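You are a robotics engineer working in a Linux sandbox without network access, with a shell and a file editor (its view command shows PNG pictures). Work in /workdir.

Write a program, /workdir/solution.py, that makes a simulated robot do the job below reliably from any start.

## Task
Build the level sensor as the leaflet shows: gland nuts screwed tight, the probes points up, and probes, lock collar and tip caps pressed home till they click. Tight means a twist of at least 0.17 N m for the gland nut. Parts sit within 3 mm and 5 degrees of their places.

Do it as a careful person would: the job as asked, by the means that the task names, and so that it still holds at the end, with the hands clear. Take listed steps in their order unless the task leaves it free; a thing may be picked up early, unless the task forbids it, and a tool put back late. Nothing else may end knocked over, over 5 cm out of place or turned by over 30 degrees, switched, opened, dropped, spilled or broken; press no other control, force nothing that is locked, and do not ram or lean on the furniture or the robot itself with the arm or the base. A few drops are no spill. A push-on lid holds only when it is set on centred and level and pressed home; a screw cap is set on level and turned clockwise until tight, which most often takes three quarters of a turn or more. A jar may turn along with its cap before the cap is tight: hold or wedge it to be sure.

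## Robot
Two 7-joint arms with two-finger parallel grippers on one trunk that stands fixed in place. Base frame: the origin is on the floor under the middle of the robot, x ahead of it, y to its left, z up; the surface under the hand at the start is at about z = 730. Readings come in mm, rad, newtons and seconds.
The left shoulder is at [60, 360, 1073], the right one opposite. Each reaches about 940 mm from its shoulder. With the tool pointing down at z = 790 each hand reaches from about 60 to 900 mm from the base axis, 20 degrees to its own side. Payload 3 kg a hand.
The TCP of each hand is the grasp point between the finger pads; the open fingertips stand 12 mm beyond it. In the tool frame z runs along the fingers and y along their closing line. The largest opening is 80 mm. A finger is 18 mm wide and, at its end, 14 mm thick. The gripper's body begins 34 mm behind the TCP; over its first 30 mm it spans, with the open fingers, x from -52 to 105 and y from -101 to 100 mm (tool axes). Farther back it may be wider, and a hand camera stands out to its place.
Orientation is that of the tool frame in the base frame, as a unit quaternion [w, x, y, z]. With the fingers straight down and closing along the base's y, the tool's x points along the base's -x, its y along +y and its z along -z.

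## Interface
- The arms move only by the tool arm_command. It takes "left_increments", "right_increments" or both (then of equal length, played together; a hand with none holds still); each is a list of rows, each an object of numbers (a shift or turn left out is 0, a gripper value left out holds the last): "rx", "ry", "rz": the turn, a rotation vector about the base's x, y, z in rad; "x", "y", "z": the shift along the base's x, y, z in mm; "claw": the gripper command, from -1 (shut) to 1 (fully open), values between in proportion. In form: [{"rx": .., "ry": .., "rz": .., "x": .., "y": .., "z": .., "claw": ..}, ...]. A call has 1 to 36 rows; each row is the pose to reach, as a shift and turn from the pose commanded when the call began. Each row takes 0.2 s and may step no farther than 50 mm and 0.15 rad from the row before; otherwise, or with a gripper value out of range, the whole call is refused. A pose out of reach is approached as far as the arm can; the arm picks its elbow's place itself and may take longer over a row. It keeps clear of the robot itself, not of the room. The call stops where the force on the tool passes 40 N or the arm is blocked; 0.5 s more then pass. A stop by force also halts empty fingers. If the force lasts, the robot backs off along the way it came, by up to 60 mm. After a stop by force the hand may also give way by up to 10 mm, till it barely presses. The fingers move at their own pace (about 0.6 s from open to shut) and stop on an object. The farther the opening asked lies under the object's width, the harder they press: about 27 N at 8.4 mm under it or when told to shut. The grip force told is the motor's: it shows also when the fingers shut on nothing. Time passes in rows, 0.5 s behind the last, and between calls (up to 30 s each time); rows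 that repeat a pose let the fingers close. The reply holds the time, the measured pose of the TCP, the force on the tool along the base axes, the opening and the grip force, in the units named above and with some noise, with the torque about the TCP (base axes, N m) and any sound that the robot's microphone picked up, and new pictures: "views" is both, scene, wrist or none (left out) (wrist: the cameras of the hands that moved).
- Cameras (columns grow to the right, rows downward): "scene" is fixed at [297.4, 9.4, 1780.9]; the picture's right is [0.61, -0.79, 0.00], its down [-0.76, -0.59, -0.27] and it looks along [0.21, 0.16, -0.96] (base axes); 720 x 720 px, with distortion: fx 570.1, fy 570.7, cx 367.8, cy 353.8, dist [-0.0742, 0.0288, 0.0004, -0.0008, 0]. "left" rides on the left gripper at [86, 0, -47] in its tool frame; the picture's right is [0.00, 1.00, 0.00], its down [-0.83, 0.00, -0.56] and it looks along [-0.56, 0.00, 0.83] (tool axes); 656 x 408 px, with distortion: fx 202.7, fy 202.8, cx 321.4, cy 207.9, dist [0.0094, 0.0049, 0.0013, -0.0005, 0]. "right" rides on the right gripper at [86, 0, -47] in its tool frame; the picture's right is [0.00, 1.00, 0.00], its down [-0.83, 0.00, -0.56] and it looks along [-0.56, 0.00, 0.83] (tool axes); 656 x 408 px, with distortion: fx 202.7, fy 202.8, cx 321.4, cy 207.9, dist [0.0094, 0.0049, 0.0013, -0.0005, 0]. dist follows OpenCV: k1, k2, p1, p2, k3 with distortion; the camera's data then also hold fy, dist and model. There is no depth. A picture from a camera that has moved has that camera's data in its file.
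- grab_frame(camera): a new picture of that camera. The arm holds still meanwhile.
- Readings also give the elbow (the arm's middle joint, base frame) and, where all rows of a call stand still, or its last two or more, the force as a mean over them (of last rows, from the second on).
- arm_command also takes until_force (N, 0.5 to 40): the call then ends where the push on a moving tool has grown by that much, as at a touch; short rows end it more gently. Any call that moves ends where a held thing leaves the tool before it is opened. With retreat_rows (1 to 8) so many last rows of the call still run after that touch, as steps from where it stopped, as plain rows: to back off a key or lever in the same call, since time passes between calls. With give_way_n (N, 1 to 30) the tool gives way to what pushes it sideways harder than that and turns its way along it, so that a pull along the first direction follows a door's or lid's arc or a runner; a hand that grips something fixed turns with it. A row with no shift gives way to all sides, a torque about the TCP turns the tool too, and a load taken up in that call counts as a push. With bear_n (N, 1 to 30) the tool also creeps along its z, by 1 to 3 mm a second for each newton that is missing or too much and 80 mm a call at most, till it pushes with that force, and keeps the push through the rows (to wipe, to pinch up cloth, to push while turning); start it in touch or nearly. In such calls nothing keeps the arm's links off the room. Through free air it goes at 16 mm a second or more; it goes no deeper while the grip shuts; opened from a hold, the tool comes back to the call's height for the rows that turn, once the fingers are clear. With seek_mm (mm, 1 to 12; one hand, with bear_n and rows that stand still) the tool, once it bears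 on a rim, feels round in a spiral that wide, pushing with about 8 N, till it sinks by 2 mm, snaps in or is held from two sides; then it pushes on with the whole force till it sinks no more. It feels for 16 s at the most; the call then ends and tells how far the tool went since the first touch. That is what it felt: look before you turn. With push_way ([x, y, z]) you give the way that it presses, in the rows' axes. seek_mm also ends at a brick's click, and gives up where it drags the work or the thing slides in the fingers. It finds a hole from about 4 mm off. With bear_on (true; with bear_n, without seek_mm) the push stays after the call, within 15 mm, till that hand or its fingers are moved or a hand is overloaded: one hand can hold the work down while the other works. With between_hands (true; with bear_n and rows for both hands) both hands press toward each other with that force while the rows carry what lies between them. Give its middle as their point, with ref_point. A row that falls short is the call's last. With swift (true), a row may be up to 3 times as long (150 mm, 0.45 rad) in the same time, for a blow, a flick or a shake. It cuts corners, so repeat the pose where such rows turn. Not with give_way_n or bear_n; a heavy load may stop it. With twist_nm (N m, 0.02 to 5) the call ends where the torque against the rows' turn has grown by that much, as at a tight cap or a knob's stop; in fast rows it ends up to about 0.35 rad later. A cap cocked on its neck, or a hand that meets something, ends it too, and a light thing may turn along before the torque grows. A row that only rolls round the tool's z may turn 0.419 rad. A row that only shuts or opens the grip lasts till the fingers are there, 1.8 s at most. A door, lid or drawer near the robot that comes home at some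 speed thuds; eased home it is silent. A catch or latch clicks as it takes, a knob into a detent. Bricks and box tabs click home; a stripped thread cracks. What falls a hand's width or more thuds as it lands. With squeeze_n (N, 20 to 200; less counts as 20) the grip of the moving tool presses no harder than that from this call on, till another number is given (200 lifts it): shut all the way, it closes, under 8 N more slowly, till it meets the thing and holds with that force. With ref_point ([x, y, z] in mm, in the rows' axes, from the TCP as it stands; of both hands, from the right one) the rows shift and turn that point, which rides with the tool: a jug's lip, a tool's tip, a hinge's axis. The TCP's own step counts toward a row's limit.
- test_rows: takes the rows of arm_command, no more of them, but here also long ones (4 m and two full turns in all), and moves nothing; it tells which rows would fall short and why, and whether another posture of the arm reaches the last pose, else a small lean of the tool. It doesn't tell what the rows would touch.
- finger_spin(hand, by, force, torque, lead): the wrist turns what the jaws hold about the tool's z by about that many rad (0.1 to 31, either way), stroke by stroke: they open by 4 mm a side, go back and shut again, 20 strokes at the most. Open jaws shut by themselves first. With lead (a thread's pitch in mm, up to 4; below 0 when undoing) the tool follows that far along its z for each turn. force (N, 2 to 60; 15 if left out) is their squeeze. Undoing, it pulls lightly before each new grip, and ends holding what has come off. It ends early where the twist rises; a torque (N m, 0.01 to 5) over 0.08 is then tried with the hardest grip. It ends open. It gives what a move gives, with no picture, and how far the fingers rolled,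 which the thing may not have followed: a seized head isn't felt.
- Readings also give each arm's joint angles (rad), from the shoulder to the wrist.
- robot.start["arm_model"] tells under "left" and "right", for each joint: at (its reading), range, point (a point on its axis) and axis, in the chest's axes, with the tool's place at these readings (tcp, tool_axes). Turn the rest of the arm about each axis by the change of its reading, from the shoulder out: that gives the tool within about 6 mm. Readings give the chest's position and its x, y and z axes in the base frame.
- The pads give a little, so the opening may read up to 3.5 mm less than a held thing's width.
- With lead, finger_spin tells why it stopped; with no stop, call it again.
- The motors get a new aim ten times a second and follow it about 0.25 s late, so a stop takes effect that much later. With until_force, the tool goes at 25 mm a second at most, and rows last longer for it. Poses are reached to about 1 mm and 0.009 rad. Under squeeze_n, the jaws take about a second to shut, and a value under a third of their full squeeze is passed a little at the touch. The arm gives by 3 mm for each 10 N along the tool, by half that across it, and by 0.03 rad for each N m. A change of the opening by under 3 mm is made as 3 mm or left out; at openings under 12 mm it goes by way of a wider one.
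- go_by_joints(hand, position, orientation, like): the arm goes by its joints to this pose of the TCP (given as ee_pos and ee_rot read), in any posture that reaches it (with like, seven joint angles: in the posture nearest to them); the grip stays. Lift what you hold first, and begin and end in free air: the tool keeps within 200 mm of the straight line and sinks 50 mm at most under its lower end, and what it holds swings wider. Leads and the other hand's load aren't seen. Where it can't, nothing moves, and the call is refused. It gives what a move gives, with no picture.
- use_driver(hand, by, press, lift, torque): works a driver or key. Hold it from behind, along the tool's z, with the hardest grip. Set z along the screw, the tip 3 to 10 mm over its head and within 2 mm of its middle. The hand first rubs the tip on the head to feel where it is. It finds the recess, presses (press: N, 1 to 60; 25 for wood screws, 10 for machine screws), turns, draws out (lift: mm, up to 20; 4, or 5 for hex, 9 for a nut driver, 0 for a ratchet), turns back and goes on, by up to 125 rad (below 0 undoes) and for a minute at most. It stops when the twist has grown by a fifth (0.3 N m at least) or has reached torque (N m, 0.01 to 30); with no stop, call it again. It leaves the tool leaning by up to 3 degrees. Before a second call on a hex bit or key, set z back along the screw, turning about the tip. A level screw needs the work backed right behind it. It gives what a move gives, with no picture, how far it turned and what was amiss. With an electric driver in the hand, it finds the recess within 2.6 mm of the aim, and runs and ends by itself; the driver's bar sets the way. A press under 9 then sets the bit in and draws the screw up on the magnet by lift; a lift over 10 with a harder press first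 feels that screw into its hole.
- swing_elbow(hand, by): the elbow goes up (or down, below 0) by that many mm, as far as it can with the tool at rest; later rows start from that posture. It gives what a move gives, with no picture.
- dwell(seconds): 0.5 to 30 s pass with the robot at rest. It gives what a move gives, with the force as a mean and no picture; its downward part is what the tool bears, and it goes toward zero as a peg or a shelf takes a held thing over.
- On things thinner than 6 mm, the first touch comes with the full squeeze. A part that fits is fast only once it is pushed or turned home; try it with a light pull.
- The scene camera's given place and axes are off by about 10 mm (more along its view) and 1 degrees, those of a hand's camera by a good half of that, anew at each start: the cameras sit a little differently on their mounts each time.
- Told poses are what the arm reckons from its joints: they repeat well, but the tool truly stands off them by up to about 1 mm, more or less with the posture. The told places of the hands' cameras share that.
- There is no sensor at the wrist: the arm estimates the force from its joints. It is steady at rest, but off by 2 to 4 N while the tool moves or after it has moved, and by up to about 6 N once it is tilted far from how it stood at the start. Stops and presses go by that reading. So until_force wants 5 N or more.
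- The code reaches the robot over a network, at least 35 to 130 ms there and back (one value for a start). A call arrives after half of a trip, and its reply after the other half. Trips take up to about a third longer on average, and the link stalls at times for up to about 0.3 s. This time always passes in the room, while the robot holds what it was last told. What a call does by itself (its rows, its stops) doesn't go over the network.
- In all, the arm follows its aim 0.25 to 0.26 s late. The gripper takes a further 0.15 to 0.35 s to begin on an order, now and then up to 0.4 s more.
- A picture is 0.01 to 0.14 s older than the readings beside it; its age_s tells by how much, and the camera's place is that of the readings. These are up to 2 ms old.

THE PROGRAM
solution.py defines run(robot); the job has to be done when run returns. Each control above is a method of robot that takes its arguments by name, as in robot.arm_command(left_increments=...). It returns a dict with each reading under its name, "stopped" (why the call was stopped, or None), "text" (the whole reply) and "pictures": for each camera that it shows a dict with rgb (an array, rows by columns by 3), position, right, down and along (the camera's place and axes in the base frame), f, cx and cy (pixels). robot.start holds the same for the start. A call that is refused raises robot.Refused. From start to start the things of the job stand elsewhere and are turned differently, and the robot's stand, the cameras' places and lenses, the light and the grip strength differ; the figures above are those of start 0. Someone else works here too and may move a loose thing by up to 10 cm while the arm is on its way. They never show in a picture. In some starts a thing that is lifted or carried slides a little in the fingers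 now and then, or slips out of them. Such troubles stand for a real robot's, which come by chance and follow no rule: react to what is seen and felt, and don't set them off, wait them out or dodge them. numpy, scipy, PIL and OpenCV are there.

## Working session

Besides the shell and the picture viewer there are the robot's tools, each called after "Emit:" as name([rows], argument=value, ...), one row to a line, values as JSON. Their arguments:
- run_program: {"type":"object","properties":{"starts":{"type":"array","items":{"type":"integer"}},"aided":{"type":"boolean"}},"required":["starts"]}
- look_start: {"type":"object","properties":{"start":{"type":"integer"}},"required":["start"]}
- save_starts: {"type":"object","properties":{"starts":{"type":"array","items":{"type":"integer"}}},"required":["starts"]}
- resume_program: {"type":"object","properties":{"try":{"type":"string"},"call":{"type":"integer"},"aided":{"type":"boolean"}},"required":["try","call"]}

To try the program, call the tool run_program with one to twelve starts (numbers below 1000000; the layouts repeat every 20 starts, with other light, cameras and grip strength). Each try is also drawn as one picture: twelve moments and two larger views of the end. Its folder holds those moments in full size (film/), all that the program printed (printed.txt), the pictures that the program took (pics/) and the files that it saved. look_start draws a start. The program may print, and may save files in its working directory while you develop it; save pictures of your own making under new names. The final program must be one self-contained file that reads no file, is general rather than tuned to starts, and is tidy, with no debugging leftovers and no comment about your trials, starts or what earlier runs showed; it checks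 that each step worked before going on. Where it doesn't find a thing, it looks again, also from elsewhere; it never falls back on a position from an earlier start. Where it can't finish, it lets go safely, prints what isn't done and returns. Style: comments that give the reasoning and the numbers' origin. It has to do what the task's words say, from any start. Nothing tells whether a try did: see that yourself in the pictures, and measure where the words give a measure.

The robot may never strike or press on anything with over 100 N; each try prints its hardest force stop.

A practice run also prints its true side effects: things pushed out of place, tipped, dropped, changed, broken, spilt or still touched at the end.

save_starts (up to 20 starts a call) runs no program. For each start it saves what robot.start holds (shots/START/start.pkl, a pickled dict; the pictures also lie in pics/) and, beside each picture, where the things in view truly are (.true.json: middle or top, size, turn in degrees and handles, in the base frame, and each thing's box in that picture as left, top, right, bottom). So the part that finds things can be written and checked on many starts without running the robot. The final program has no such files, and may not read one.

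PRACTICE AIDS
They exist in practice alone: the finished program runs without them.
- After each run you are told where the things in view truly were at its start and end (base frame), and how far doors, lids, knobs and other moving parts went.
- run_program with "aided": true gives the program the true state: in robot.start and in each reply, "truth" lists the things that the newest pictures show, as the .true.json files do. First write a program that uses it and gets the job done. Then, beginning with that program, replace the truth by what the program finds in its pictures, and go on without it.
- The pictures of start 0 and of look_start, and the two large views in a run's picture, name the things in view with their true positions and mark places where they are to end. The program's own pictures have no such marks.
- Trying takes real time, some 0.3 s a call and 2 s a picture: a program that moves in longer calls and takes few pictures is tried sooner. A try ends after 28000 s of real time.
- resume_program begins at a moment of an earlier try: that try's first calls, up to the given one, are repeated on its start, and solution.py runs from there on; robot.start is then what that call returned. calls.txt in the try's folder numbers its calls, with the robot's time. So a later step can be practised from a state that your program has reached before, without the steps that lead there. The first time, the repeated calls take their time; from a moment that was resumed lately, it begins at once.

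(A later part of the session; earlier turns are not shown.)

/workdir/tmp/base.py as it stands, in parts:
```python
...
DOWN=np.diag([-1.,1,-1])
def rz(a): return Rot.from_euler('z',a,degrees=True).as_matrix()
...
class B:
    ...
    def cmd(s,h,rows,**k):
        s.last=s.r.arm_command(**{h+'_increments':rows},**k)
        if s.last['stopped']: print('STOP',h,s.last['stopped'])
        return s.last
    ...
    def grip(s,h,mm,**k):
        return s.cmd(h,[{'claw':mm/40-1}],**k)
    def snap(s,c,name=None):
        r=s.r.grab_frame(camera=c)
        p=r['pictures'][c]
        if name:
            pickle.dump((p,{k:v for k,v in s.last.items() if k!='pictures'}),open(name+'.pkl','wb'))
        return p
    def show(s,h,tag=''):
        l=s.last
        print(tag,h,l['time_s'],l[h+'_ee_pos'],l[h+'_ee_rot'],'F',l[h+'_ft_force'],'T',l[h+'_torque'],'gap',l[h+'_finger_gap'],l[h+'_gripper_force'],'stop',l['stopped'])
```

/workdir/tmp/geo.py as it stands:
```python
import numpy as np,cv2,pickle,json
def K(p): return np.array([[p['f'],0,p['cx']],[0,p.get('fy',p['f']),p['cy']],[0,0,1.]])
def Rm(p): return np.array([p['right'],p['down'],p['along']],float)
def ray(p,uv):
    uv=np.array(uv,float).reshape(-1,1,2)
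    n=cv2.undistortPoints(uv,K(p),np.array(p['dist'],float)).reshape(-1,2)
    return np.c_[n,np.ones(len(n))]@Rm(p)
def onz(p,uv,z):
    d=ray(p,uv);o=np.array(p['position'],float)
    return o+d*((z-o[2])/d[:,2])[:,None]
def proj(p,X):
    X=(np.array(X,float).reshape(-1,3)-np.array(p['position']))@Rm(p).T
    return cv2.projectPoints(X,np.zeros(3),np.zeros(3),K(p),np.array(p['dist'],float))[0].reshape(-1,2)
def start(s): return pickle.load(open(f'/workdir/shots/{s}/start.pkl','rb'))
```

View /workdir/tmp/a.png

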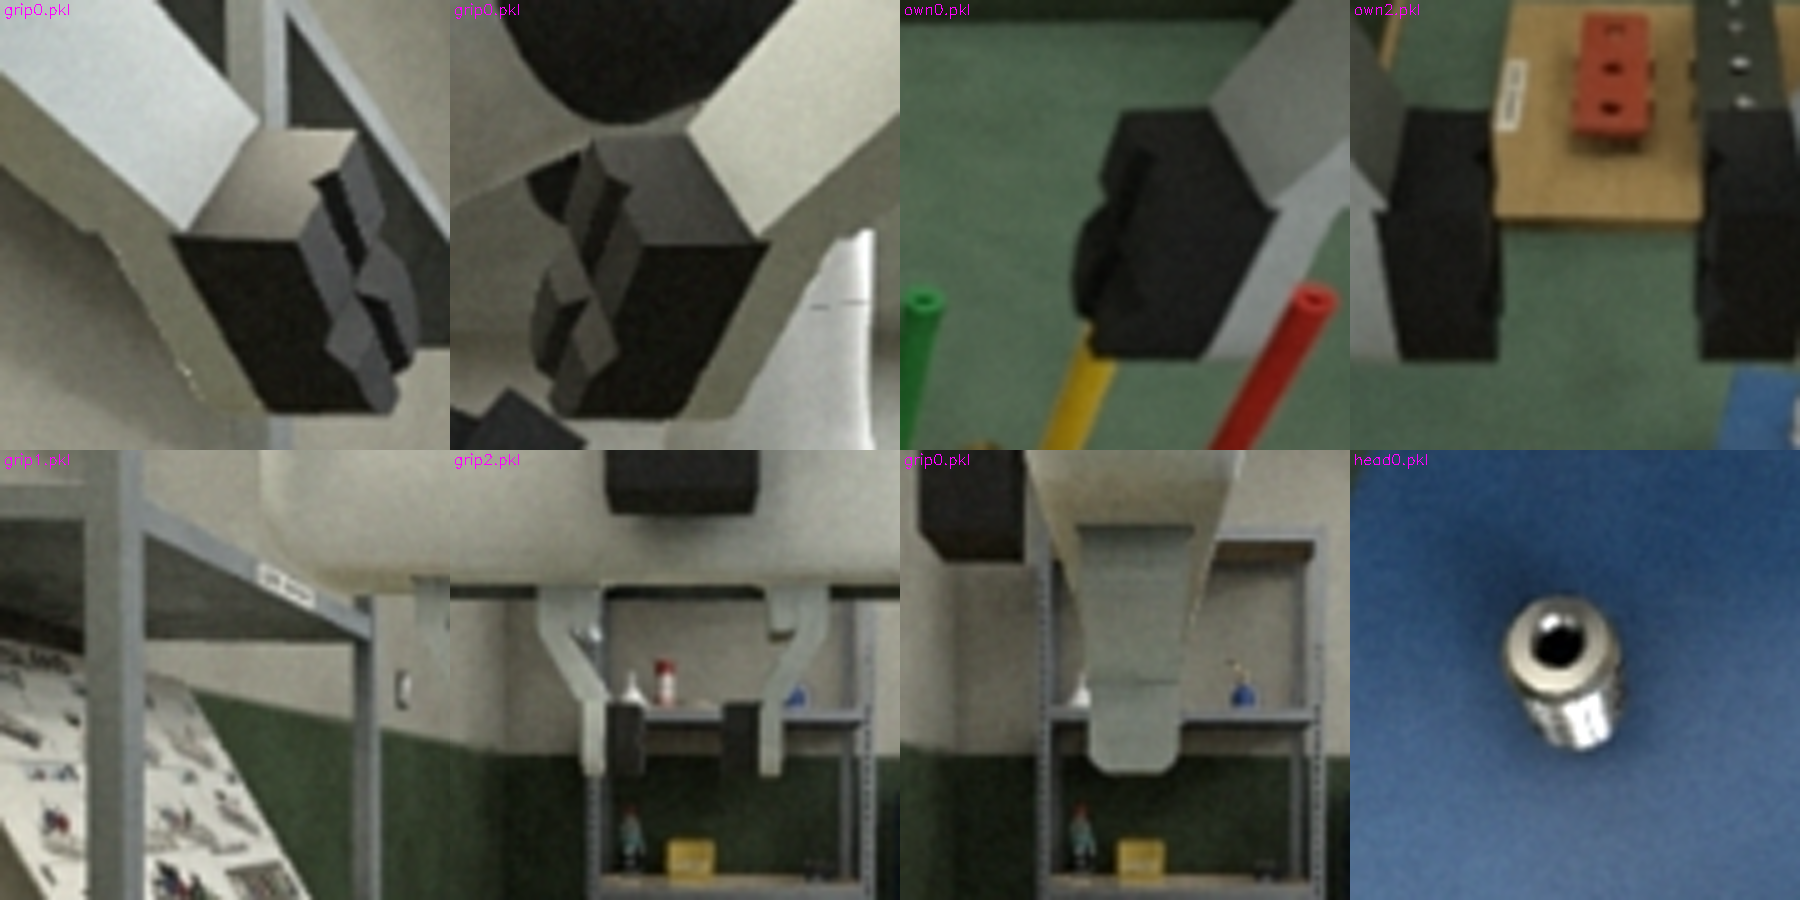

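```bash
cd /workdir/tmp; cat > col.py <<'E'
from geo import *
# log-chroma of known things over the starts
def samp(p,X):
    u=proj(p,X)[0]
    if not(2<u[0]<p['rgb'].shape[1]-3 and 2<u[1]<p['rgb'].shape[0]-3): return None
    return p['rgb'][int(round(u[1]))-1:int(round(u[1]))+2,int(round(u[0]))-1:int(round(u[0]))+2].reshape(-1,3).astype(float).mean(0)
for s in range(20):
    d=start(s)
    th=[]
    for c in ('scene','left','right'): th+=json.load(open(f'../shots/{s}/pics/000_{c}.true.json'))['things']
    T={t['name']:np.array(t['centre']) for t in th}
    for c in ('left','right'):
        p=d['pictures'][c];o=[]
        for n,X in [('wood',T['spacer bar']+[35,-25,-16]),('tab',T['spacer bar']+[0,125,-25]),('spa',T['spacer bar']+[0,22,5]),('head',T['sensor head']+[0,0,0]),('gas',T['flange gasket']+[0,22,2])]:
            v=samp(p,X)
            o.append(f'{n} '+('-'*16 if v is None else f'{v[1]:3.0f} {np.log((v[0]+4)/(v[1]+4)):5.2f} {np.log((v[2]+4)/(v[1]+4)):5.2f} '))
        print(s,c[0],'|'.join(o))
E
python3 col.py
```

```text
0 l wood 137  0.18 -0.43 |tab 121 -0.19 -0.21 |spa 239  0.01 -0.09 |head 108 -0.25  0.24 |gas  73  0.79 -0.42 
0 r wood 121  0.18 -0.47 |tab 110 -0.21 -0.24 |spa 217  0.01 -0.09 |head  84 -0.37  0.29 |gas ----------------
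1 l wood 127  0.16 -0.34 |tab  97 -0.22 -0.12 |spa 206 -0.00 -0.02 |head  78 -0.36  0.37 |gas  62  0.76 -0.28 
1 r wood 160  0.16 -0.33 |tab 129 -0.20 -0.12 |spa 255 -0.00  0.00 |head 113 -0.42  0.40 |gas ----------------
2 l wood 129  0.25 -0.49 |tab  90 -0.27  0.25 |spa 192  0.10 -0.16 |head  78 -0.20  0.24 |gas  59  0.86 -0.45 
2 r wood 134  0.27 -0.48 |tab  27 -0.45  0.31 |spa 222  0.09 -0.10 |head ----------------|gas ----------------
3 l wood 152  0.19 -0.40 |tab 114 -0.17 -0.19 |spa 233  0.04 -0.07 |head 201  0.00  0.00 |gas  67  0.81 -0.37 
3 r wood 191  0.17 -0.40 |tab 145 -0.17 -0.20 |spa 254  0.00  0.00 |head 133 -0.12  0.12 |gas ----------------
4 l wood 141  0.24 -0.51 |tab 106 -0.11 -0.27 |spa 227  0.07 -0.15 |head  95 -0.14  0.16 |gas  69  0.85 -0.50 
4 r wood 142  0.25 -0.49 |tab 110 -0.11 -0.26 |spa 234  0.08 -0.13 |head  96 -0.28  0.25 |gas ----------------
5 l wood 170  0.21 -0.48 |tab 115 -0.12 -0.26 |spa 239  0.04 -0.12 |head 103 -0.11  0.12 |gas  71  0.83 -0.43 
5 r wood 185  0.16 -0.38 |tab 130 -0.14 -0.24 |spa 249  0.01 -0.03 |head 102 -0.34  0.27 |gas ----------------
6 l wood  94  0.19 -0.43 |tab 101 -0.19 -0.18 |spa 219  0.01 -0.07 |head  57 -0.00 -0.05 |gas ----------------
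6 r wood  83  0.18 -0.39 |tab 106 -0.18 -0.19 |spa 224  0.01 -0.07 |head  71 -0.38  0.33 |gas ----------------
7 l wood 147  0.17 -0.41 |tab 112 -0.22 -0.17 |spa 236  0.02 -0.07 |head 198 -0.02  0.02 |gas  61  0.81 -0.37 
7 r wood 117  0.17 -0.50 |tab ----------------|spa ----------------|head ----------------|gas ----------------
8 l wood 171  0.14 -0.31 |tab 138 -0.11 -0.26 |spa 180  0.08 -0.16 |head 118 -0.19  0.17 |gas  82  0.83 -0.46 
8 r wood 169  0.15 -0.43 |tab 132 -0.18 -0.22 |spa 242 -0.04 -0.05 |head 112 -0.42  0.29 |gas ----------------
9 l wood 174  0.21 -0.43 |tab 143 -0.15 -0.18 |spa 255  0.00  0.00 |head 129 -0.16  0.21 |gas ----------------
9 r wood 168  0.23 -0.42 |tab 132 -0.11 -0.20 |spa 255 -0.00 -0.05 |head ----------------|gas ----------------
10 l wood 125  0.24 -0.44 |tab 100 -0.14 -0.21 |spa 212  0.07 -0.09 |head  77 -0.20  0.26 |gas  60  0.89 -0.40 
10 r wood 131  0.23 -0.40 |tab  96 -0.16 -0.18 |spa 209  0.05 -0.06 |head  71 -0.31  0.34 |gas ----------------
11 l wood 112  0.21 -0.49 |tab  98 -0.18 -0.23 |spa 207  0.03 -0.11 |head  22 -0.01 -0.13 |gas ----------------
11 r wood 102  0.24 -0.51 |tab  85 -0.13 -0.27 |spa 184  0.07 -0.14 |head  61 -0.41  0.32 |gas ----------------
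12 l wood 133  0.22 -0.43 |tab 105 -0.15 -0.18 |spa 213  0.05 -0.07 |head  84 -0.27  0.31 |gas  61  0.86 -0.38 
12 r wood 132  0.24 -0.42 |tab 103 -0.13 -0.20 |spa 213  0.07 -0.08 |head  79 -0.32  0.35 |gas ----------------
13 l wood 131  0.18 -0.45 |tab  98 -0.19 -0.21 |spa 208  0.02 -0.08 |head 173 -0.02  0.02 |gas ----------------
13 r wood 139  0.21 -0.46 |tab 104 -0.16 -0.23 |spa 221  0.05 -0.10 |head  78 -0.40  0.31 |gas ----------------
14 l wood 126  0.20 -0.45 |tab 108 -0.18 -0.18 |spa 224  0.04 -0.07 |head  88 -0.28  0.29 |gas  65  0.83 -0.36 
14 r wood 137  0.22 -0.40 |tab 104 -0.17 -0.20 |spa 218  0.06 -0.07 |head  82 -0.36  0.33 |gas ----------------
15 l wood 131  0.21 -0.46 |tab 114 -0.15 -0.20 |spa 236  0.03 -0.08 |head  84 -0.19  0.20 |gas  67  0.83 -0.38 
15 r wood 136  0.21 -0.44 |tab 108 -0.15 -0.21 |spa 199  0.07 -0.13 |head  87 -0.39  0.33 |gas ----------------
16 l wood 157  0.24 -0.49 |tab 120 -0.10 -0.27 |spa 239  0.06 -0.13 |head 108  0.02 -0.04 |gas  67  0.87 -0.47 
16 r wood 178  0.20 -0.46 |tab 133 -0.13 -0.24 |spa 254  0.00 -0.08 |head 157 -0.02 -0.02 |gas ----------------
17 l wood 131  0.15 -0.36 |tab 104 -0.24 -0.12 |spa 220  0.00 -0.02 |head  85 -0.28  0.32 |gas  64  0.76 -0.32 
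17 r wood 128  0.11 -0.29 |tab 106 -0.24 -0.17 |spa 219 -0.01 -0.05 |head  87 -0.48  0.37 |gas ----------------
18 l wood 181  0.16 -0.39 |tab 119 -0.18 -0.18 |spa 249 -0.00 -0.03 |head  99 -0.18  0.21 |gas  92  0.72 -0.32 
18 r wood 176  0.17 -0.35 |tab 109 -0.18 -0.16 |spa 250 -0.01  0.01 |head  99 -0.01  0.03 |gas ----------------
19 l wood 143  0.23 -0.45 |tab 111 -0.14 -0.22 |spa 227  0.06 -0.11 |head  93 -0.27  0.27 |gas  66  0.87 -0.43 
19 r wood 138  0.21 -0.38 |tab 106 -0.17 -0.17 |spa 220  0.05 -0.05 |head  84 -0.36  0.37 |gas ----------------
```

```bash
mkdir -p /workdir/src; cd /workdir/tmp; cat > vis.py <<'E'
import numpy as np, cv2, pickle
from functools import cached_property
from scipy.ndimage import map_coordinates
from scipy.spatial.transform import Rotation
from PIL import Image
def turn(v): return Rotation.from_rotvec(v).as_matrix()
def yawed(a): return turn([0,0,a])
class View:
    def __init__(self, picture, mount):
        self.K=np.array([[picture['f'],0,picture['cx']],[0,picture['fy'],picture['cy']],[0,0,1.]])
        h,w=picture['rgb'].shape[:2]
        maps=cv2.initUndistortRectifyMap(self.K,np.array(picture['dist'],float),None,self.K,(w,h),cv2.CV_32FC1)
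        self.rgb=cv2.remap(picture['rgb'].astype(np.float32),*maps,cv2.INTER_CUBIC,borderMode=cv2.BORDER_REPLICATE).clip(0,255)
        self.valid=(maps[0]>1)&(maps[0]<w-2)&(maps[1]>1)&(maps[1]<h-2)
        self.told=np.array(picture['position'],float),np.array([picture[k] for k in ('right','down','along')],float)
        self.mount=mount
    def pose(self,mount=None):
        m=self.mount if mount is None else mount
        c,A=self.told
        return c+m[:3]@A, turn(m[3:])@A
    def project(self,P,mount=None):
        c,A=self.pose(mount)
        q=(np.asarray(P,float)-c)@A.T@self.K.T
        return q[...,:2]/np.maximum(q[...,2:],5)
    def rays(self,uv):
        uv=np.asarray(uv,float)
        return np.concatenate([uv,np.ones_like(uv[...,:1])],-1)@np.linalg.inv(self.K).T@self.pose()[1]
    def on_level(self,uv,z):
        c=self.pose()[0];d=self.rays(uv)
        return c+d*((z-c[2])/np.minimum(d[...,2:],-1e-3))
    def feat(self,w): return self.rgb@np.array(w,np.float32)
def sample(im,uv): return map_coordinates(im,[uv[...,1],uv[...,0]],order=1,mode='nearest')
def trace(view,uv,weights,reach,floor=6):
    hull=cv2.convexHull(uv.astype(np.float32),returnPoints=False)[:,0]
    a,b=hull,np.roll(hull,-1)
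    L=np.linalg.norm(uv[b]-uv[a],axis=1); cum=np.r_[0,np.cumsum(L)]
    n=int(np.clip(cum[-1]/2,16,300))
    s=(np.arange(n)+.5)*cum[-1]/n
    k=np.searchsorted(cum,s)-1
    a,b,t=a[k],b[k],((s-cum[k])/L[k])[:,None]
    p=uv[a]*(1-t)+uv[b]*t
    d=(uv[b]-uv[a])/L[k][:,None]
    nrm=np.c_[d[:,1],-d[:,0]]
    nrm*=np.sign(((p-uv[hull].mean(0))*nrm).sum(1))[:,None]
    ok=sample(view.valid.astype(np.float32),p)>.99
    ok&=(p[:,0]>2)&(p[:,1]>2)&(p[:,0]<653)&(p[:,1]<405)
    off=np.arange(-reach-1.25,reach+1.3,.5)
    pts=p[:,None]+off[None,:,None]*nrm[:,None]
    if weights is None:
        prof=np.stack([sample(view.rgb[...,i],pts) for i in range(3)],-1)
        g=np.linalg.norm(prof[:,:-3]-prof[:,3:],axis=2)
    else:
        prof=sample(view.feat(weights),pts); g=prof[:,:-3]-prof[:,3:]
    mid=off[:-3]+.75
    i=np.argmax((g*np.exp(-.5*(mid/reach)**2))[:,1:-1],1)+1
    r=np.arange(n);g0,g1,g2=g[r,i-1],g[r,i],g[r,i+1]
    e=mid[i]+.5*np.clip(.5*(g0-g2)/np.minimum(g0-2*g1+g2,-1e-6),-1,1)
    ok&=g1>floor
    return a[ok],b[ok],t[ok],nrm[ok],(p+e[:,None]*nrm)[ok],n
def fit(outlines,x0,sigma,views,reaches=(6,3,2,2),verbose=False):
    x0=np.array(x0,float);x=x0.copy();sigma=np.array(sigma,float)
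    for reach in reaches:
        marks=[[trace(v,uv,w,reach) for uv,w in outlines(x,v)] for v in views]
        def res(x):
            return np.concatenate([((uv[a]*(1-t)+uv[b]*t-e)*n).sum(1) for v,mk in zip(views,marks) for (uv,_),(a,b,t,n,e,_) in zip(outlines(x,v),mk)])
        r=res(x);J=np.array([(res(x+d)-r)/1e-2 for d in np.diag(sigma)*1e-2]).T
        u=np.zeros(len(x));u0=(x-x0)/sigma
        for _ in range(6):
            w=1/(1+((r+J@u)/(.25*reach))**2)/1.0
            H=J.T@(J*w[:,None])+np.eye(len(x))
            u=-np.linalg.solve(H,J.T@(w*r)+u0)
        x=x+u*sigma
    r=res(x)
    if verbose: print('n',len(r),'in',(abs(r)<1).mean().round(2),'rms',np.sqrt((r[abs(r)<1]**2).mean()).round(3),'sd',(np.sqrt(np.diag(np.linalg.inv(H)))*sigma).round(3))
    return x
def ring(r,z=0,n=24,c=(0,0)):
    a=np.arange(n)*2*np.pi/n
    return np.c_[c[0]+r*np.cos(a),c[1]+r*np.sin(a),np.full(n,z)]
def box(l,w,*zs): return np.array([[i*l/2,j*w/2,z] for i in(-1,1) for j in(-1,1) for z in zs])
def load(f,mount): return View(pickle.load(open(f,'rb'))[0],mount)
def draw(v,pieces,sc=4,pad=12,size=None):
    allp=np.vstack([p for p,_ in pieces]);lo=np.maximum(allp.min(0)-pad,0).astype(int);hi=np.minimum(allp.max(0)+pad,[655,407]).astype(int)
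    if size: sc=size/max(hi-lo)
    im=cv2.resize(v.rgb[lo[1]:hi[1],lo[0]:hi[0]],None,fx=sc,fy=sc,interpolation=cv2.INTER_CUBIC).clip(0,255).astype(np.uint8)
    for p,_ in pieces:
        h=cv2.convexHull((((p-lo+.5)*sc-.5)*16).astype(np.int32));cv2.polylines(im,[h],True,(255,0,255),1,cv2.LINE_AA,4)
    return im
def sheet(ims,cols,f='a.png'):
    H=max(i.shape[0] for i in ims);W=max(i.shape[1] for i in ims)
    ims=[np.pad(i,((0,H-i.shape[0]),(0,W-i.shape[1]),(0,0))) for i in ims]
    while len(ims)%cols: ims.append(np.zeros_like(ims[0]))
    Image.fromarray(np.vstack([np.hstack(ims[i:i+cols]) for i in range(0,len(ims),cols)])).save('/workdir/tmp/'+f)
E
cat > cal.py <<'E'
from vis import *
np.set_printoptions(suppress=True,precision=3,linewidth=150)
WOOD=(1,-1,0)
def cal(views,b0):
    def out(x,v): return [(v.project(box(x[9],x[10],739)@yawed(x[8]).T+[x[6],x[7],0],x[:6]),WOOD)]
    x=fit(out,[0]*6+b0,[5]*3+[.01]*3+[20,20,.1,10,10],views,(20,12,6,3,2,2),True)
    print(x[:3],np.degrees(x[3:6]),x[6:8],np.degrees(x[8]),x[9:]);return x
if __name__=='__main__':
  for n,N,b0 in (('R',6,[555,-10,0,250,240]),('L',5,[550,617,-.03,240,240])):
    V=[load(f'../runs/005_start0/cal{n}{i}.pkl',np.zeros(6)) for i in range(N)]
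    x=cal(V,b0)
    for sub in ([0,1,2],[0,3],[1,2],[0,1,2,3],[4,1,2]): print(sub);cal([V[i] for i in sub],b0)
    np.save(f'mount{n}.npy',x[:6])
E
python3 cal.py
```

```text
n 992 in 0.99 rms 0.22 sd [0.574 0.289 0.425 0.001 0.002 0.001 0.072 0.064 0.001 0.38  0.379]
[ 0.825 -1.706 -8.977] [-0.08  -0.014  0.185] [554.733  -5.277] 0.12255708009990232 [259.915 249.876]
[0, 1, 2]
n 479 in 1.0 rms 0.225 sd [0.932 1.405 2.972 0.002 0.005 0.006 0.187 0.133 0.008 3.364 3.188]
[ 0.556 -3.353 -4.662] [-0.104 -0.01   0.084] [554.996  -5.346] 0.02705171043462005 [255.101 245.234]
[0, 3]
n 315 in 0.99 rms 0.216 sd [1.201 3.156 4.616 0.003 0.006 0.009 0.238 0.205 0.01  7.662 4.154]
[ 0.114 -3.564  0.123] [-0.058 -0.048 -0.033] [554.271  -5.405] -0.04083729690404353 [255.634 241.137]
[1, 2]
n 311 in 0.99 rms 0.216 sd [1.007 3.187 4.59  0.002 0.006 0.008 0.633 0.255 0.01  4.309 7.585]
[ 0.568 -3.317  0.205] [-0.125  0.029  0.026] [554.922  -5.481] -0.05019868384550868 [250.906 245.318]
[0, 1, 2, 3]
n 639 in 0.99 rms 0.227 sd [0.818 1.089 2.21  0.002 0.005 0.006 0.145 0.1   0.007 2.486 2.39 ]
[ 0.576 -1.947 -8.   ] [-0.113  0.022  0.024] [554.798  -5.27 ] -0.04263348075408452 [258.932 248.872]
[4, 1, 2]
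n 399 in 0.99 rms 0.212 sd [0.773 1.847 3.216 0.002 0.003 0.004 0.262 0.236 0.004 3.817 3.886]
[ 0.905 -4.707 -2.787] [-0.087  0.086  0.045] [555.238  -5.392] -0.06912257743842375 [252.748 242.637]
n 828 in 1.0 rms 0.231 sd [0.944 1.097 1.7   0.002 0.002 0.002 0.094 0.087 0.002 1.7   1.663]
[-1.187 -1.39  -1.017] [-0.499  0.174  0.321] [553.447 614.586] -1.8634540678990144 [260.931 250.832]
[0, 1, 2]
n 567 in 1.0 rms 0.218 sd [1.269 1.893 3.738 0.002 0.006 0.008 0.15  0.175 0.01  3.679 3.511]
[-1.316 -3.641  3.317] [-0.462  0.268  0.089] [553.283 614.558] -2.0946359697951493 [256.546 246.622]
[0, 3]
n 367 in 1.0 rms 0.199 sd [1.512 3.272 4.687 0.003 0.007 0.009 0.406 0.296 0.01  7.554 3.732]
[-1.528 -6.502  0.955] [-0.469  0.155  0.096] [553.017 614.807] -2.0598698897049865 [249.707 247.068]
[1, 2]
n 371 in 1.0 rms 0.222 sd [1.503 2.015 3.874 0.003 0.006 0.009 0.153 0.229 0.01  3.799 3.666]
[-1.021 -3.667  3.691] [-0.504  0.275  0.178] [553.304 614.581] -2.0330390904966023 [256.271 246.022]
[0, 1, 2, 3]
n 725 in 1.0 rms 0.22 sd [1.063 1.376 2.456 0.002 0.004 0.006 0.128 0.165 0.007 2.412 2.342]
[-0.905 -2.689  1.427] [-0.476  0.362  0.05 ] [553.314 614.527] -2.1817825479409327 [258.463 248.5  ]
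[4, 1, 2]
n 476 in 1.0 rms 0.248 sd [1.198 1.288 2.032 0.002 0.003 0.003 0.095 0.187 0.003 2.02  2.028]
[-1.582 -1.87  -0.586] [-0.489  0.097  0.33 ] [553.469 614.527] -1.8308809118440863 [260.405 249.929]
```

```bash
cd /workdir/tmp; sed -i 's/\[20,20,.1,10,10\]/[20,20,.1,.1,.1]/; s/\[555,-10,0,250,240\]/[555,-10,0,260,250]/; s/\[550,617,-.03,240,240\]/[550,617,-.03,260,250]/' cal.py; python3 cal.py | grep -v '^n'; cat > meas.py <<'E'
from vis import *
np.set_printoptions(suppress=True,precision=2,linewidth=150)
mL=np.load('mountL.npy');mR=np.load('mountR.npy')
L=[load(f'../runs/005_start0/calL{i}.pkl',mL) for i in range(5)]+[load(f'../runs/004_start0/b1_{i}.pkl',mL) for i in range(4)]
R=[load(f'../runs/005_start0/calR{i}.pkl',mR) for i in range(6)]+[load(f'../runs/004_start0/b2_{i}.pkl',mR) for i in range(5)]
H=[load(f'../runs/004_start0/head{i}.pkl',mL) for i in range(3)]+[load(f'../runs/005_start0/headA.pkl',mL)]
DARK=(-.4,-.4,-.2)
def bar(views,x0,w,t,name):
    def out(x,v):
        P=lambda V:v.project(V@yawed(x[3]).T+x[:3])
        return [(P(box(x[4],x[5],0,-t)),w)]+[(P(ring(x[7],0,24,(k*x[6],0))),DARK) for k in(-1,0,1)]
    x=fit(out,x0,[5,5,2,.1,3,3,2,1],views,(4,3,2,2),True);print(name,x);return [draw(v,out(x,v),size=440) for v in views[-4:]]
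ims=bar(L[:7],[491,619,755,np.radians(88),136,40,45,6.5],(1,-1,0),4,'gasket')
ims+=bar(L,[563,616,756,np.radians(88),184,50,45,6.5],None,5,'plate')
ims+=bar(R,[575,35,760,np.radians(90),116,22,45,2.5],(0,0,1),9,'spacer')
def out(x,v):
    P=lambda V:v.project(V@yawed(x[3]).T+[x[0],x[1],0])
    return [(P(box(x[4],x[5],x[2],731)),(-1,0,1))]+[(P(ring(x[7],x[8],24,(k*x[6],0))),DARK) for k in(-1,0,1)]+[(P(np.r_[ring(x[9],x[8]-1,24,(k*x[6],0)),ring(x[9],x[2],24,(k*x[6],0))]),(1,0,-1)) for k in(-1,0,1)]
x=fit(out,[607,275,772,np.radians(-13),160,76,45,2.5,794,5.5],[3,3,3,.05,3,3,2,1,2,1],H,(6,4,3,2,2),True);print(x)
ims+=[draw(v,out(x,v),size=440) for v in H]
sheet(ims,4)
E
python3 meas.py
```

```text
[ 0.827 -1.684 -9.088] [-0.079 -0.014  0.184] [554.737  -5.275] 0.12042767162290334 [260.005 249.991]
[0, 1, 2]
[ 0.704 -1.546 -9.02 ] [-0.09   0.016  0.085] [554.757  -5.236] 0.014388092565335747 [260.01  249.988]
[0, 3]
[ 0.243 -1.86  -9.197] [-0.064 -0.025 -0.019] [554.487  -5.263] -0.051747552641812855 [260.001 249.996]
[1, 2]
[ 0.859 -1.124 -8.698] [-0.174  0.065  0.052] [554.754  -5.221] -0.03149544270069752 [259.996 250.001]
[0, 1, 2, 3]
[ 0.652 -1.528 -8.989] [-0.108  0.034  0.027] [554.745  -5.238] -0.04563673737019246 [260.014 249.986]
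[4, 1, 2]
[ 0.926 -1.334 -8.823] [-0.137  0.074  0.059] [554.767  -5.224] -0.034705440237218096 [259.997 250.001]
[-1.246 -1.894 -0.158] [-0.489  0.166  0.314] [553.425 614.608] -1.8634150298031855 [260.013 249.992]
[0, 1, 2]
[-1.334 -1.998 -0.22 ] [-0.463  0.272  0.081] [553.383 614.485] -2.1035664254135593 [260.008 249.992]
[0, 3]
[-2.03  -2.068 -0.139] [-0.456  0.138  0.078] [553.306 614.564] -2.0599808882925474 [260. 250.]
[1, 2]
[-0.642 -1.952 -0.195] [-0.472  0.328  0.218] [553.392 614.455] -2.007018793644357 [260.009 249.991]
[0, 1, 2, 3]
[-0.91  -1.937 -0.135] [-0.477  0.359  0.058] [553.366 614.493] -2.1738218218398626 [260.001 250.   ]
[4, 1, 2]
[-1.393 -1.959 -0.294] [-0.481  0.113  0.373] [553.459 614.498] -1.7872264949724461 [260.033 249.97 ]
n 1614 in 0.99 rms 0.355 sd [0.04 0.04 0.1  0.   0.15 0.06 0.09 0.05]
gasket [491.75 617.09 756.23   1.54 134.82  39.23  45.62   6.5 ]
n 2552 in 0.81 rms 0.447 sd [0.05 0.05 0.07 0.   0.14 0.07 0.09 0.05]
plate [563.61 614.65 757.79   1.54 181.76  48.58  45.64   6.7 ]
n 2034 in 0.9 rms 0.378 sd [0.05 0.06 0.05 0.   0.17 0.07 0.11 0.06]
spacer [574.7   34.62 760.42   1.57 115.25  21.03  45.72   2.35]
n 1934 in 0.84 rms 0.49 sd [0.03 0.03 0.07 0.   0.1  0.08 0.06 0.07 0.08 0.04]
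[604.1  273.81 773.29  -0.22 155.    74.65  45.98   2.32 794.38   5.94]
```

View /workdir/tmp/a.png

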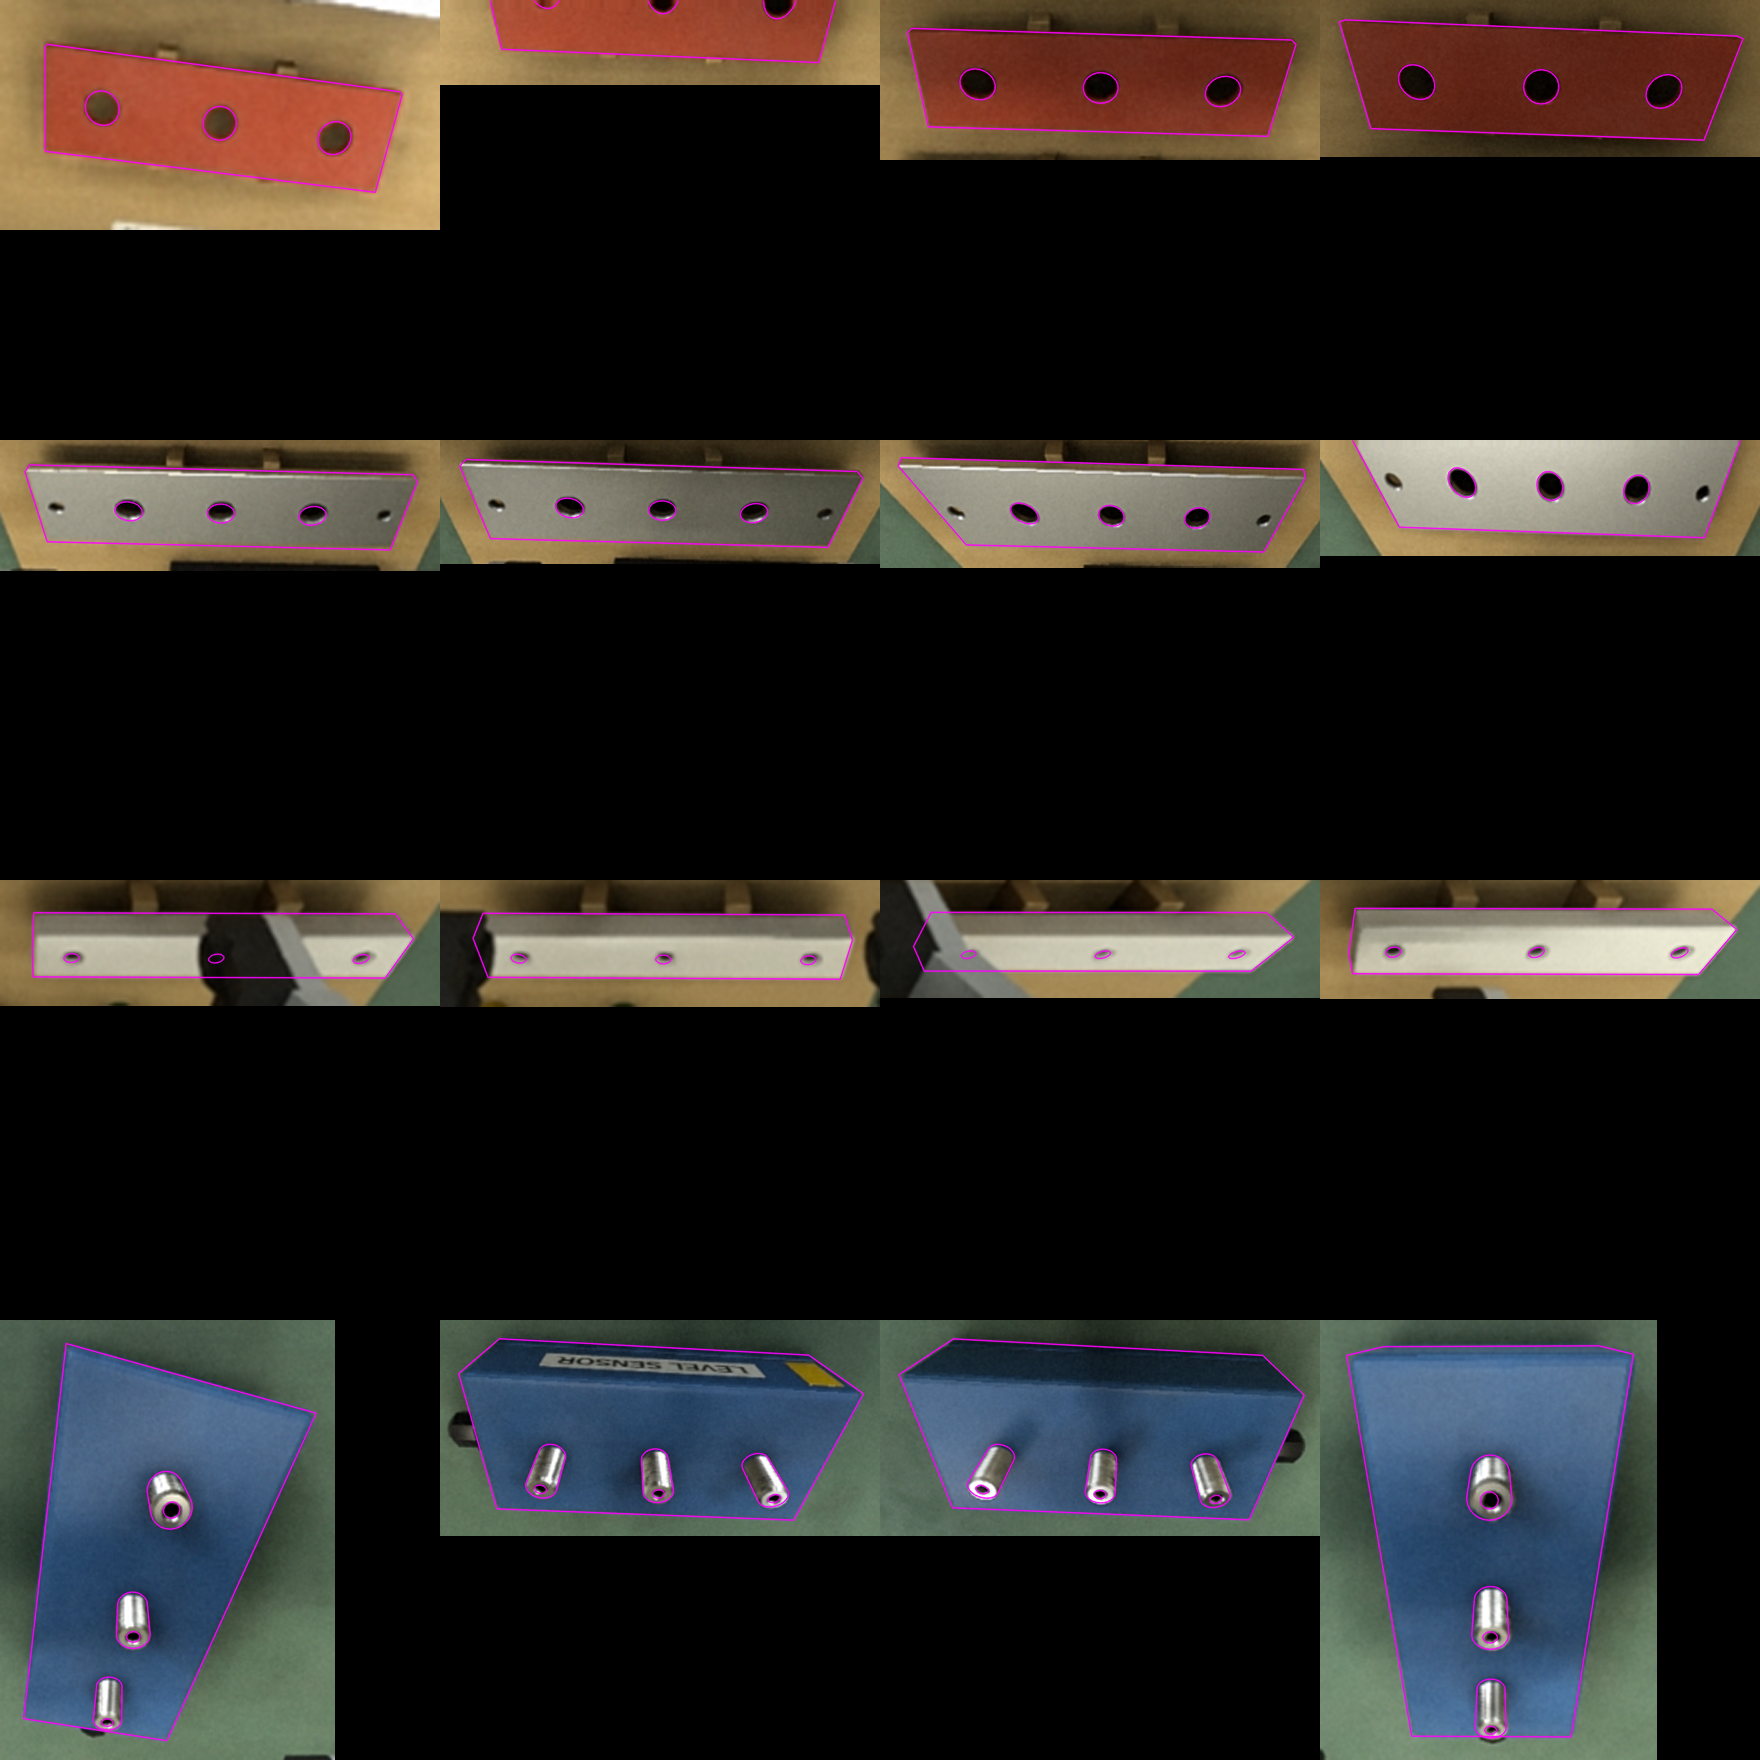

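```bash
cd /workdir/tmp; cat > pad.py <<'E'
from vis import *
np.set_printoptions(suppress=True,precision=2,linewidth=150)
DARK=(-.4,-.4,-.2)
for n,N,h in (('R',6,'right'),('L',5,'left')):
    for i in range(N):
        p,r=pickle.load(open(f'../runs/005_start0/cal{n}{i}.pkl','rb'))
        q=r[h+'_ee_rot'];R=Rotation.from_quat(q[1:]+q[:1]).as_matrix()
        print((p['position']-np.array(r[h+'_ee_pos']))@R,np.degrees(np.arctan2(*(p['along']@R)[[0,2]])),end=' ')
    print()
ims=[]
a=np.radians(34.15)
A=np.array([[0,1,0],[-np.cos(a),0,-np.sin(a)],[-np.sin(a),0,np.cos(a)]])
for n,idx in (('R',[1,2,5]),('L',[1,3])):
    m=np.load(f'mount{n}.npy')
    V=[load(f'../runs/005_start0/cal{n}{i}.pkl',m) for i in idx]
    for v in V: v.told=(np.array([85.7,0,-47.5]),A)
    def out(x,v):
        return [(v.project([[xx+x[0],x[1]+s*yy,zz] for xx in(-x[2],x[2]) for yy in (40.05+x[3],40.05+x[4]) for zz in (x[5],x[6])]),DARK) for s in(-1,1)]
    x=fit(out,[0,0,9,0,8.5,-6,12],[.01,2,1,1,2,2,2],V,(6,4,3,2,2),True);print(x)
    for v in V[-2:]: ims+=[draw(v,[o],size=440) for o in out(x,v)]
sheet(ims,4)
E
python3 pad.py
```

```text
[ 85.7   0.  -47.4] -34.15410662986839 [ 85.57  -0.1  -47.62] -34.131105027400565 [ 85.96   0.12 -47.66] -34.288721284701815 [ 86.06   0.26 -47.72] -34.321127265413125 [ 85.33  -0.21 -47.61] -34.136578723875886 [ 85.46  -0.28 -47.58] -34.14832379950334 
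[ 85.51  -0.19 -47.54] -34.1078712061966 [ 86.04  -0.14 -47.24] -34.244175182219664 [ 85.44   0.17 -47.6 ] -34.16156440738637 [ 85.94   0.29 -47.64] -34.217401208013214 [ 85.55   0.21 -47.19] -34.18821915869802 
n 410 in 0.79 rms 0.293 sd [0.01 0.04 0.1  0.07 0.06 0.06 0.12]
[-0.    0.22  9.32  0.08  8.67 -5.41  8.7 ]
n 279 in 0.87 rms 0.282 sd [0.01 0.04 0.11 0.08 0.07 0.06 0.12]
[-0.    0.31  9.29  0.03  8.78 -5.41  8.9 ]
```

View /workdir/tmp/a.png

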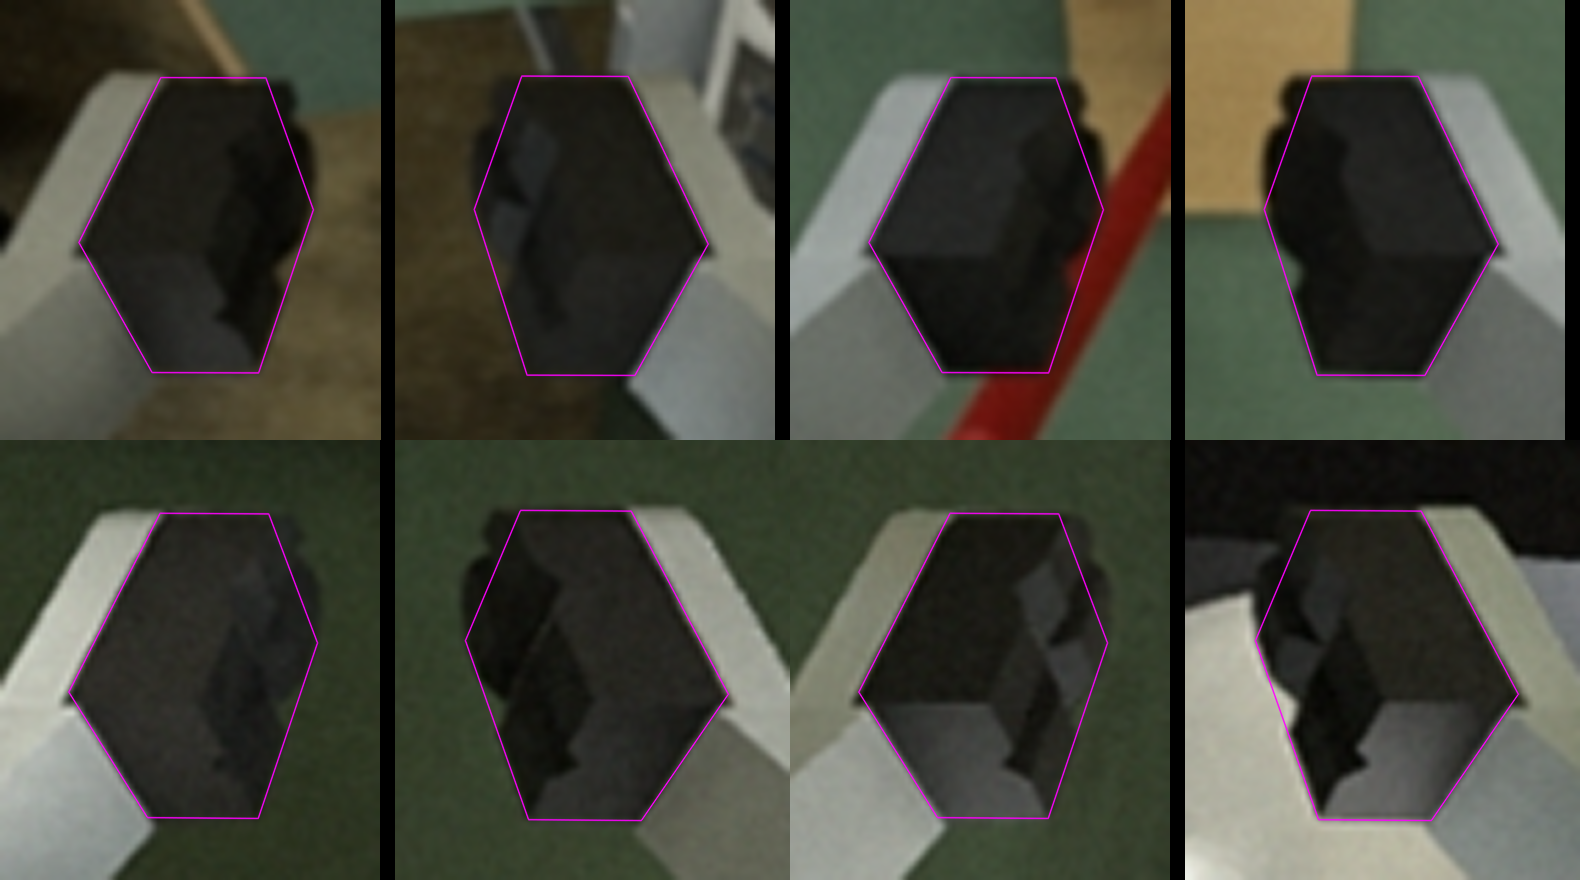

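```bash
cd /workdir
cat > tmp/exp.py <<'E'
DARK=(-.4,-.4,-.2)
MOUNT={'left':np.array(%s),'right':np.array(%s)}
class X(B):
    def mv(s,h,p=None,R=None,n=1,step=45,**k):
        rows=s.rows(h,p,R,step)
        if len(rows)>34:
            s.cmd(h,rows[:len(rows)//2]); rows=s.rows(h,p,R,step)
        return s.cmd(h,rows+[rows[-1]]*n,**k)
    def fine(s,h,p,R):
        s.mv(h,p,R)
        for _ in range(2):
            if np.linalg.norm(s.pose(h)[0]-p)<.35: break
            s.mv(h,p,R,n=0)
    def rel(s,h,d,step=20,**k):
        n=max(1,int(np.ceil(np.linalg.norm(d)/step)))
        return s.cmd(h,[dict(x=d[0]*i/n,y=d[1]*i/n,z=d[2]*i/n) for i in range(1,n+1)],**k)
    def view(s,h,name): return View(s.snap(h,name),MOUNT[h])
    def extra(s):
        std=('time_s','left','right','chest')
        print('   >>',[l for l in s.last['text'].split('\n') if not l.startswith(std)],[k for k in s.last if not k.startswith(std) and k not in('text','stopped','pictures','truth')])
    def truth(s,*names):
        t=s.r.grab_frame(camera='scene').get('truth')
        print('   TRUE',[(a['name'],a['centre'],a['yaw'],a['tilt']) for a in t if any(n in a['name'] for n in names)])
def fhead(views,x0,studs=True):
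    def out(x,v):
        P=lambda V:v.project(V@yawed(x[2]).T+[x[0],x[1],0])
        return [(P(box(155.5,75.3,773.5,731)),(-1,0,1))]+[(P(np.r_[ring(6,793,24,(k*46,0)),ring(6,774,24,(k*46,0))]),(1,0,-1)) for k in(-1,0,1) if studs]
    x=fit(out,x0,[5,5,.1],views,(10,6,3,2,2),True);print('head',x);return x
def fbar(views,x0,l,w,t,wt,r):
    def out(x,v):
        P=lambda V:v.project(V@yawed(x[2]).T+[x[0],x[1],751+t])
        return [(P(box(l,w,0,-t)),wt)]+[(P(ring(r,0,24,(k*46,0))),DARK) for k in(-1,0,1)]
    x=fit(out,x0,[5,5,.1],views,(8,4,3,2,2),True);print('bar',x);return x
def fround(views,x0,prof,wt=None,hole=None):
    def out(x,v):
        return [(v.project(np.vstack([ring(r,z,24,x) for r,z in prof])),wt)]+([(v.project(ring(*hole,24,x)),DARK)] if hole else [])
    x=fit(out,x0,[3,3],views,(6,4,3,2,2),True);print('round',x);return x
np.set_printoptions(suppress=True,precision=2,linewidth=150)
E
python3 - <<'E'
import numpy as np
s=open('/workdir/tmp/exp.py').read()%(np.load('/workdir/tmp/mountL.npy').round(5).tolist(),np.load('/workdir/tmp/mountR.npy').round(5).tolist())
open('/workdir/tmp/exphead.py','w').write(open('/workdir/tmp/base.py').read()+open('/workdir/tmp/vis.py').read()+s)
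E
cat tmp/exphead.py > solution.py; cat >> solution.py <<'E'
def run(robot):
    b=X(robot); L='left'; Rr='right'
    R=rz(-13)@DOWN
    b.mv(L,[604,274,860],R); h=fhead([b.view(L,'h0')],[604,274,-.22])
    R=yawed(h[2])@DOWN
    b.fine(L,[h[0],h[1],800],R); b.rel(L,[0,0,-32],until_force=8); b.grip(L,0); b.rel(L,[0,0,25])
    b.mv(L,[500,225,793],DOWN,step=30); b.rel(L,[0,0,-30],step=10,until_force=6); b.grip(L,80); b.rel(L,[0,0,60],step=40)
    b.mv(L,[530,225,850],DOWN); h=fhead([b.view(L,'h1')],[500,225,0])
    for name,c,l,w,t,wt,z in (('gasket',[491,619],136,40,4,(1,-1,0),774),('plate',[563,616],184,50,5,None,778)):
        R=rz(-92)@DOWN
        b.mv(L,[480,c[1]-30,850],R); b.mv(L,[c[0]-10,c[1]-30,820],R)
        x=fbar([b.view(L,name+'0')],[c[0],c[1],np.radians(-92)],l,w,t,wt,6.6)
        R=yawed(x[2])@DOWN
        b.grip(L,w+14)
        b.fine(L,[x[0],x[1],790],R); b.rel(L,[0,0,-30],until_force=8); b.show(L,'down'); b.grip(L,0); b.show(L,'grip'); zt=b.pose(L)[0][2]-751
        b.rel(L,[0,0,60]); b.view(L,name+'1')
        b.mv(L,[480,c[1]-100,850],R)
        R=yawed(h[2])@DOWN
        b.fine(L,[h[0],h[1],800+zt],R); b.view(L,name+'2'); b.show(L,'over')
        b.rel(L,[0,0,z-800],step=5,until_force=5); b.show(L,'set'); b.extra()
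        b.grip(L,w+10); b.extra(); b.rel(L,[0,0,60]); b.view(L,name+'3'); b.truth('head','gasket','plate')
    b.mv(L,[450,500,1000],DOWN)
    b.mv(Rr,[540,70,900],DOWN); b.grip(Rr,44);b.mv(Rr,[550,70,805],DOWN)
    x=fround([b.view(Rr,'nut0')],[528,70],[(12,739),(12,752),(10,757)],None,(2.6,757))
    b.fine(Rr,[x[0],x[1],780],DOWN); b.rel(Rr,[0,0,-22],until_force=8); b.grip(Rr,0); b.show(Rr,'grip'); zt=b.pose(Rr)[0][2]-739
    b.rel(Rr,[0,0,100],step=40); b.view(Rr,'nut1')
    R=rz(90)@DOWN
    b.mv(Rr,[500,245,860],R); h=fhead([b.view(Rr,'nut2')],h,False)
    b.fine(Rr,[h[0],h[1],800+zt],R); b.view(Rr,'nut3')
    b.rel(Rr,[0,0,-15],step=3,until_force=5); b.show(Rr,'on stud'); b.extra(); print('zt',zt)
    b.truth('nut')
    for i in range(3):
        b.last=robot.finger_spin(hand=Rr,by=12,force=15,torque=.25,lead=1.5); b.show(Rr,'spin'); b.extra(); b.truth('nut','head')
    b.rel(Rr,[0,0,50]); b.view(Rr,'nut4')
E
```

```text
(no output)
```

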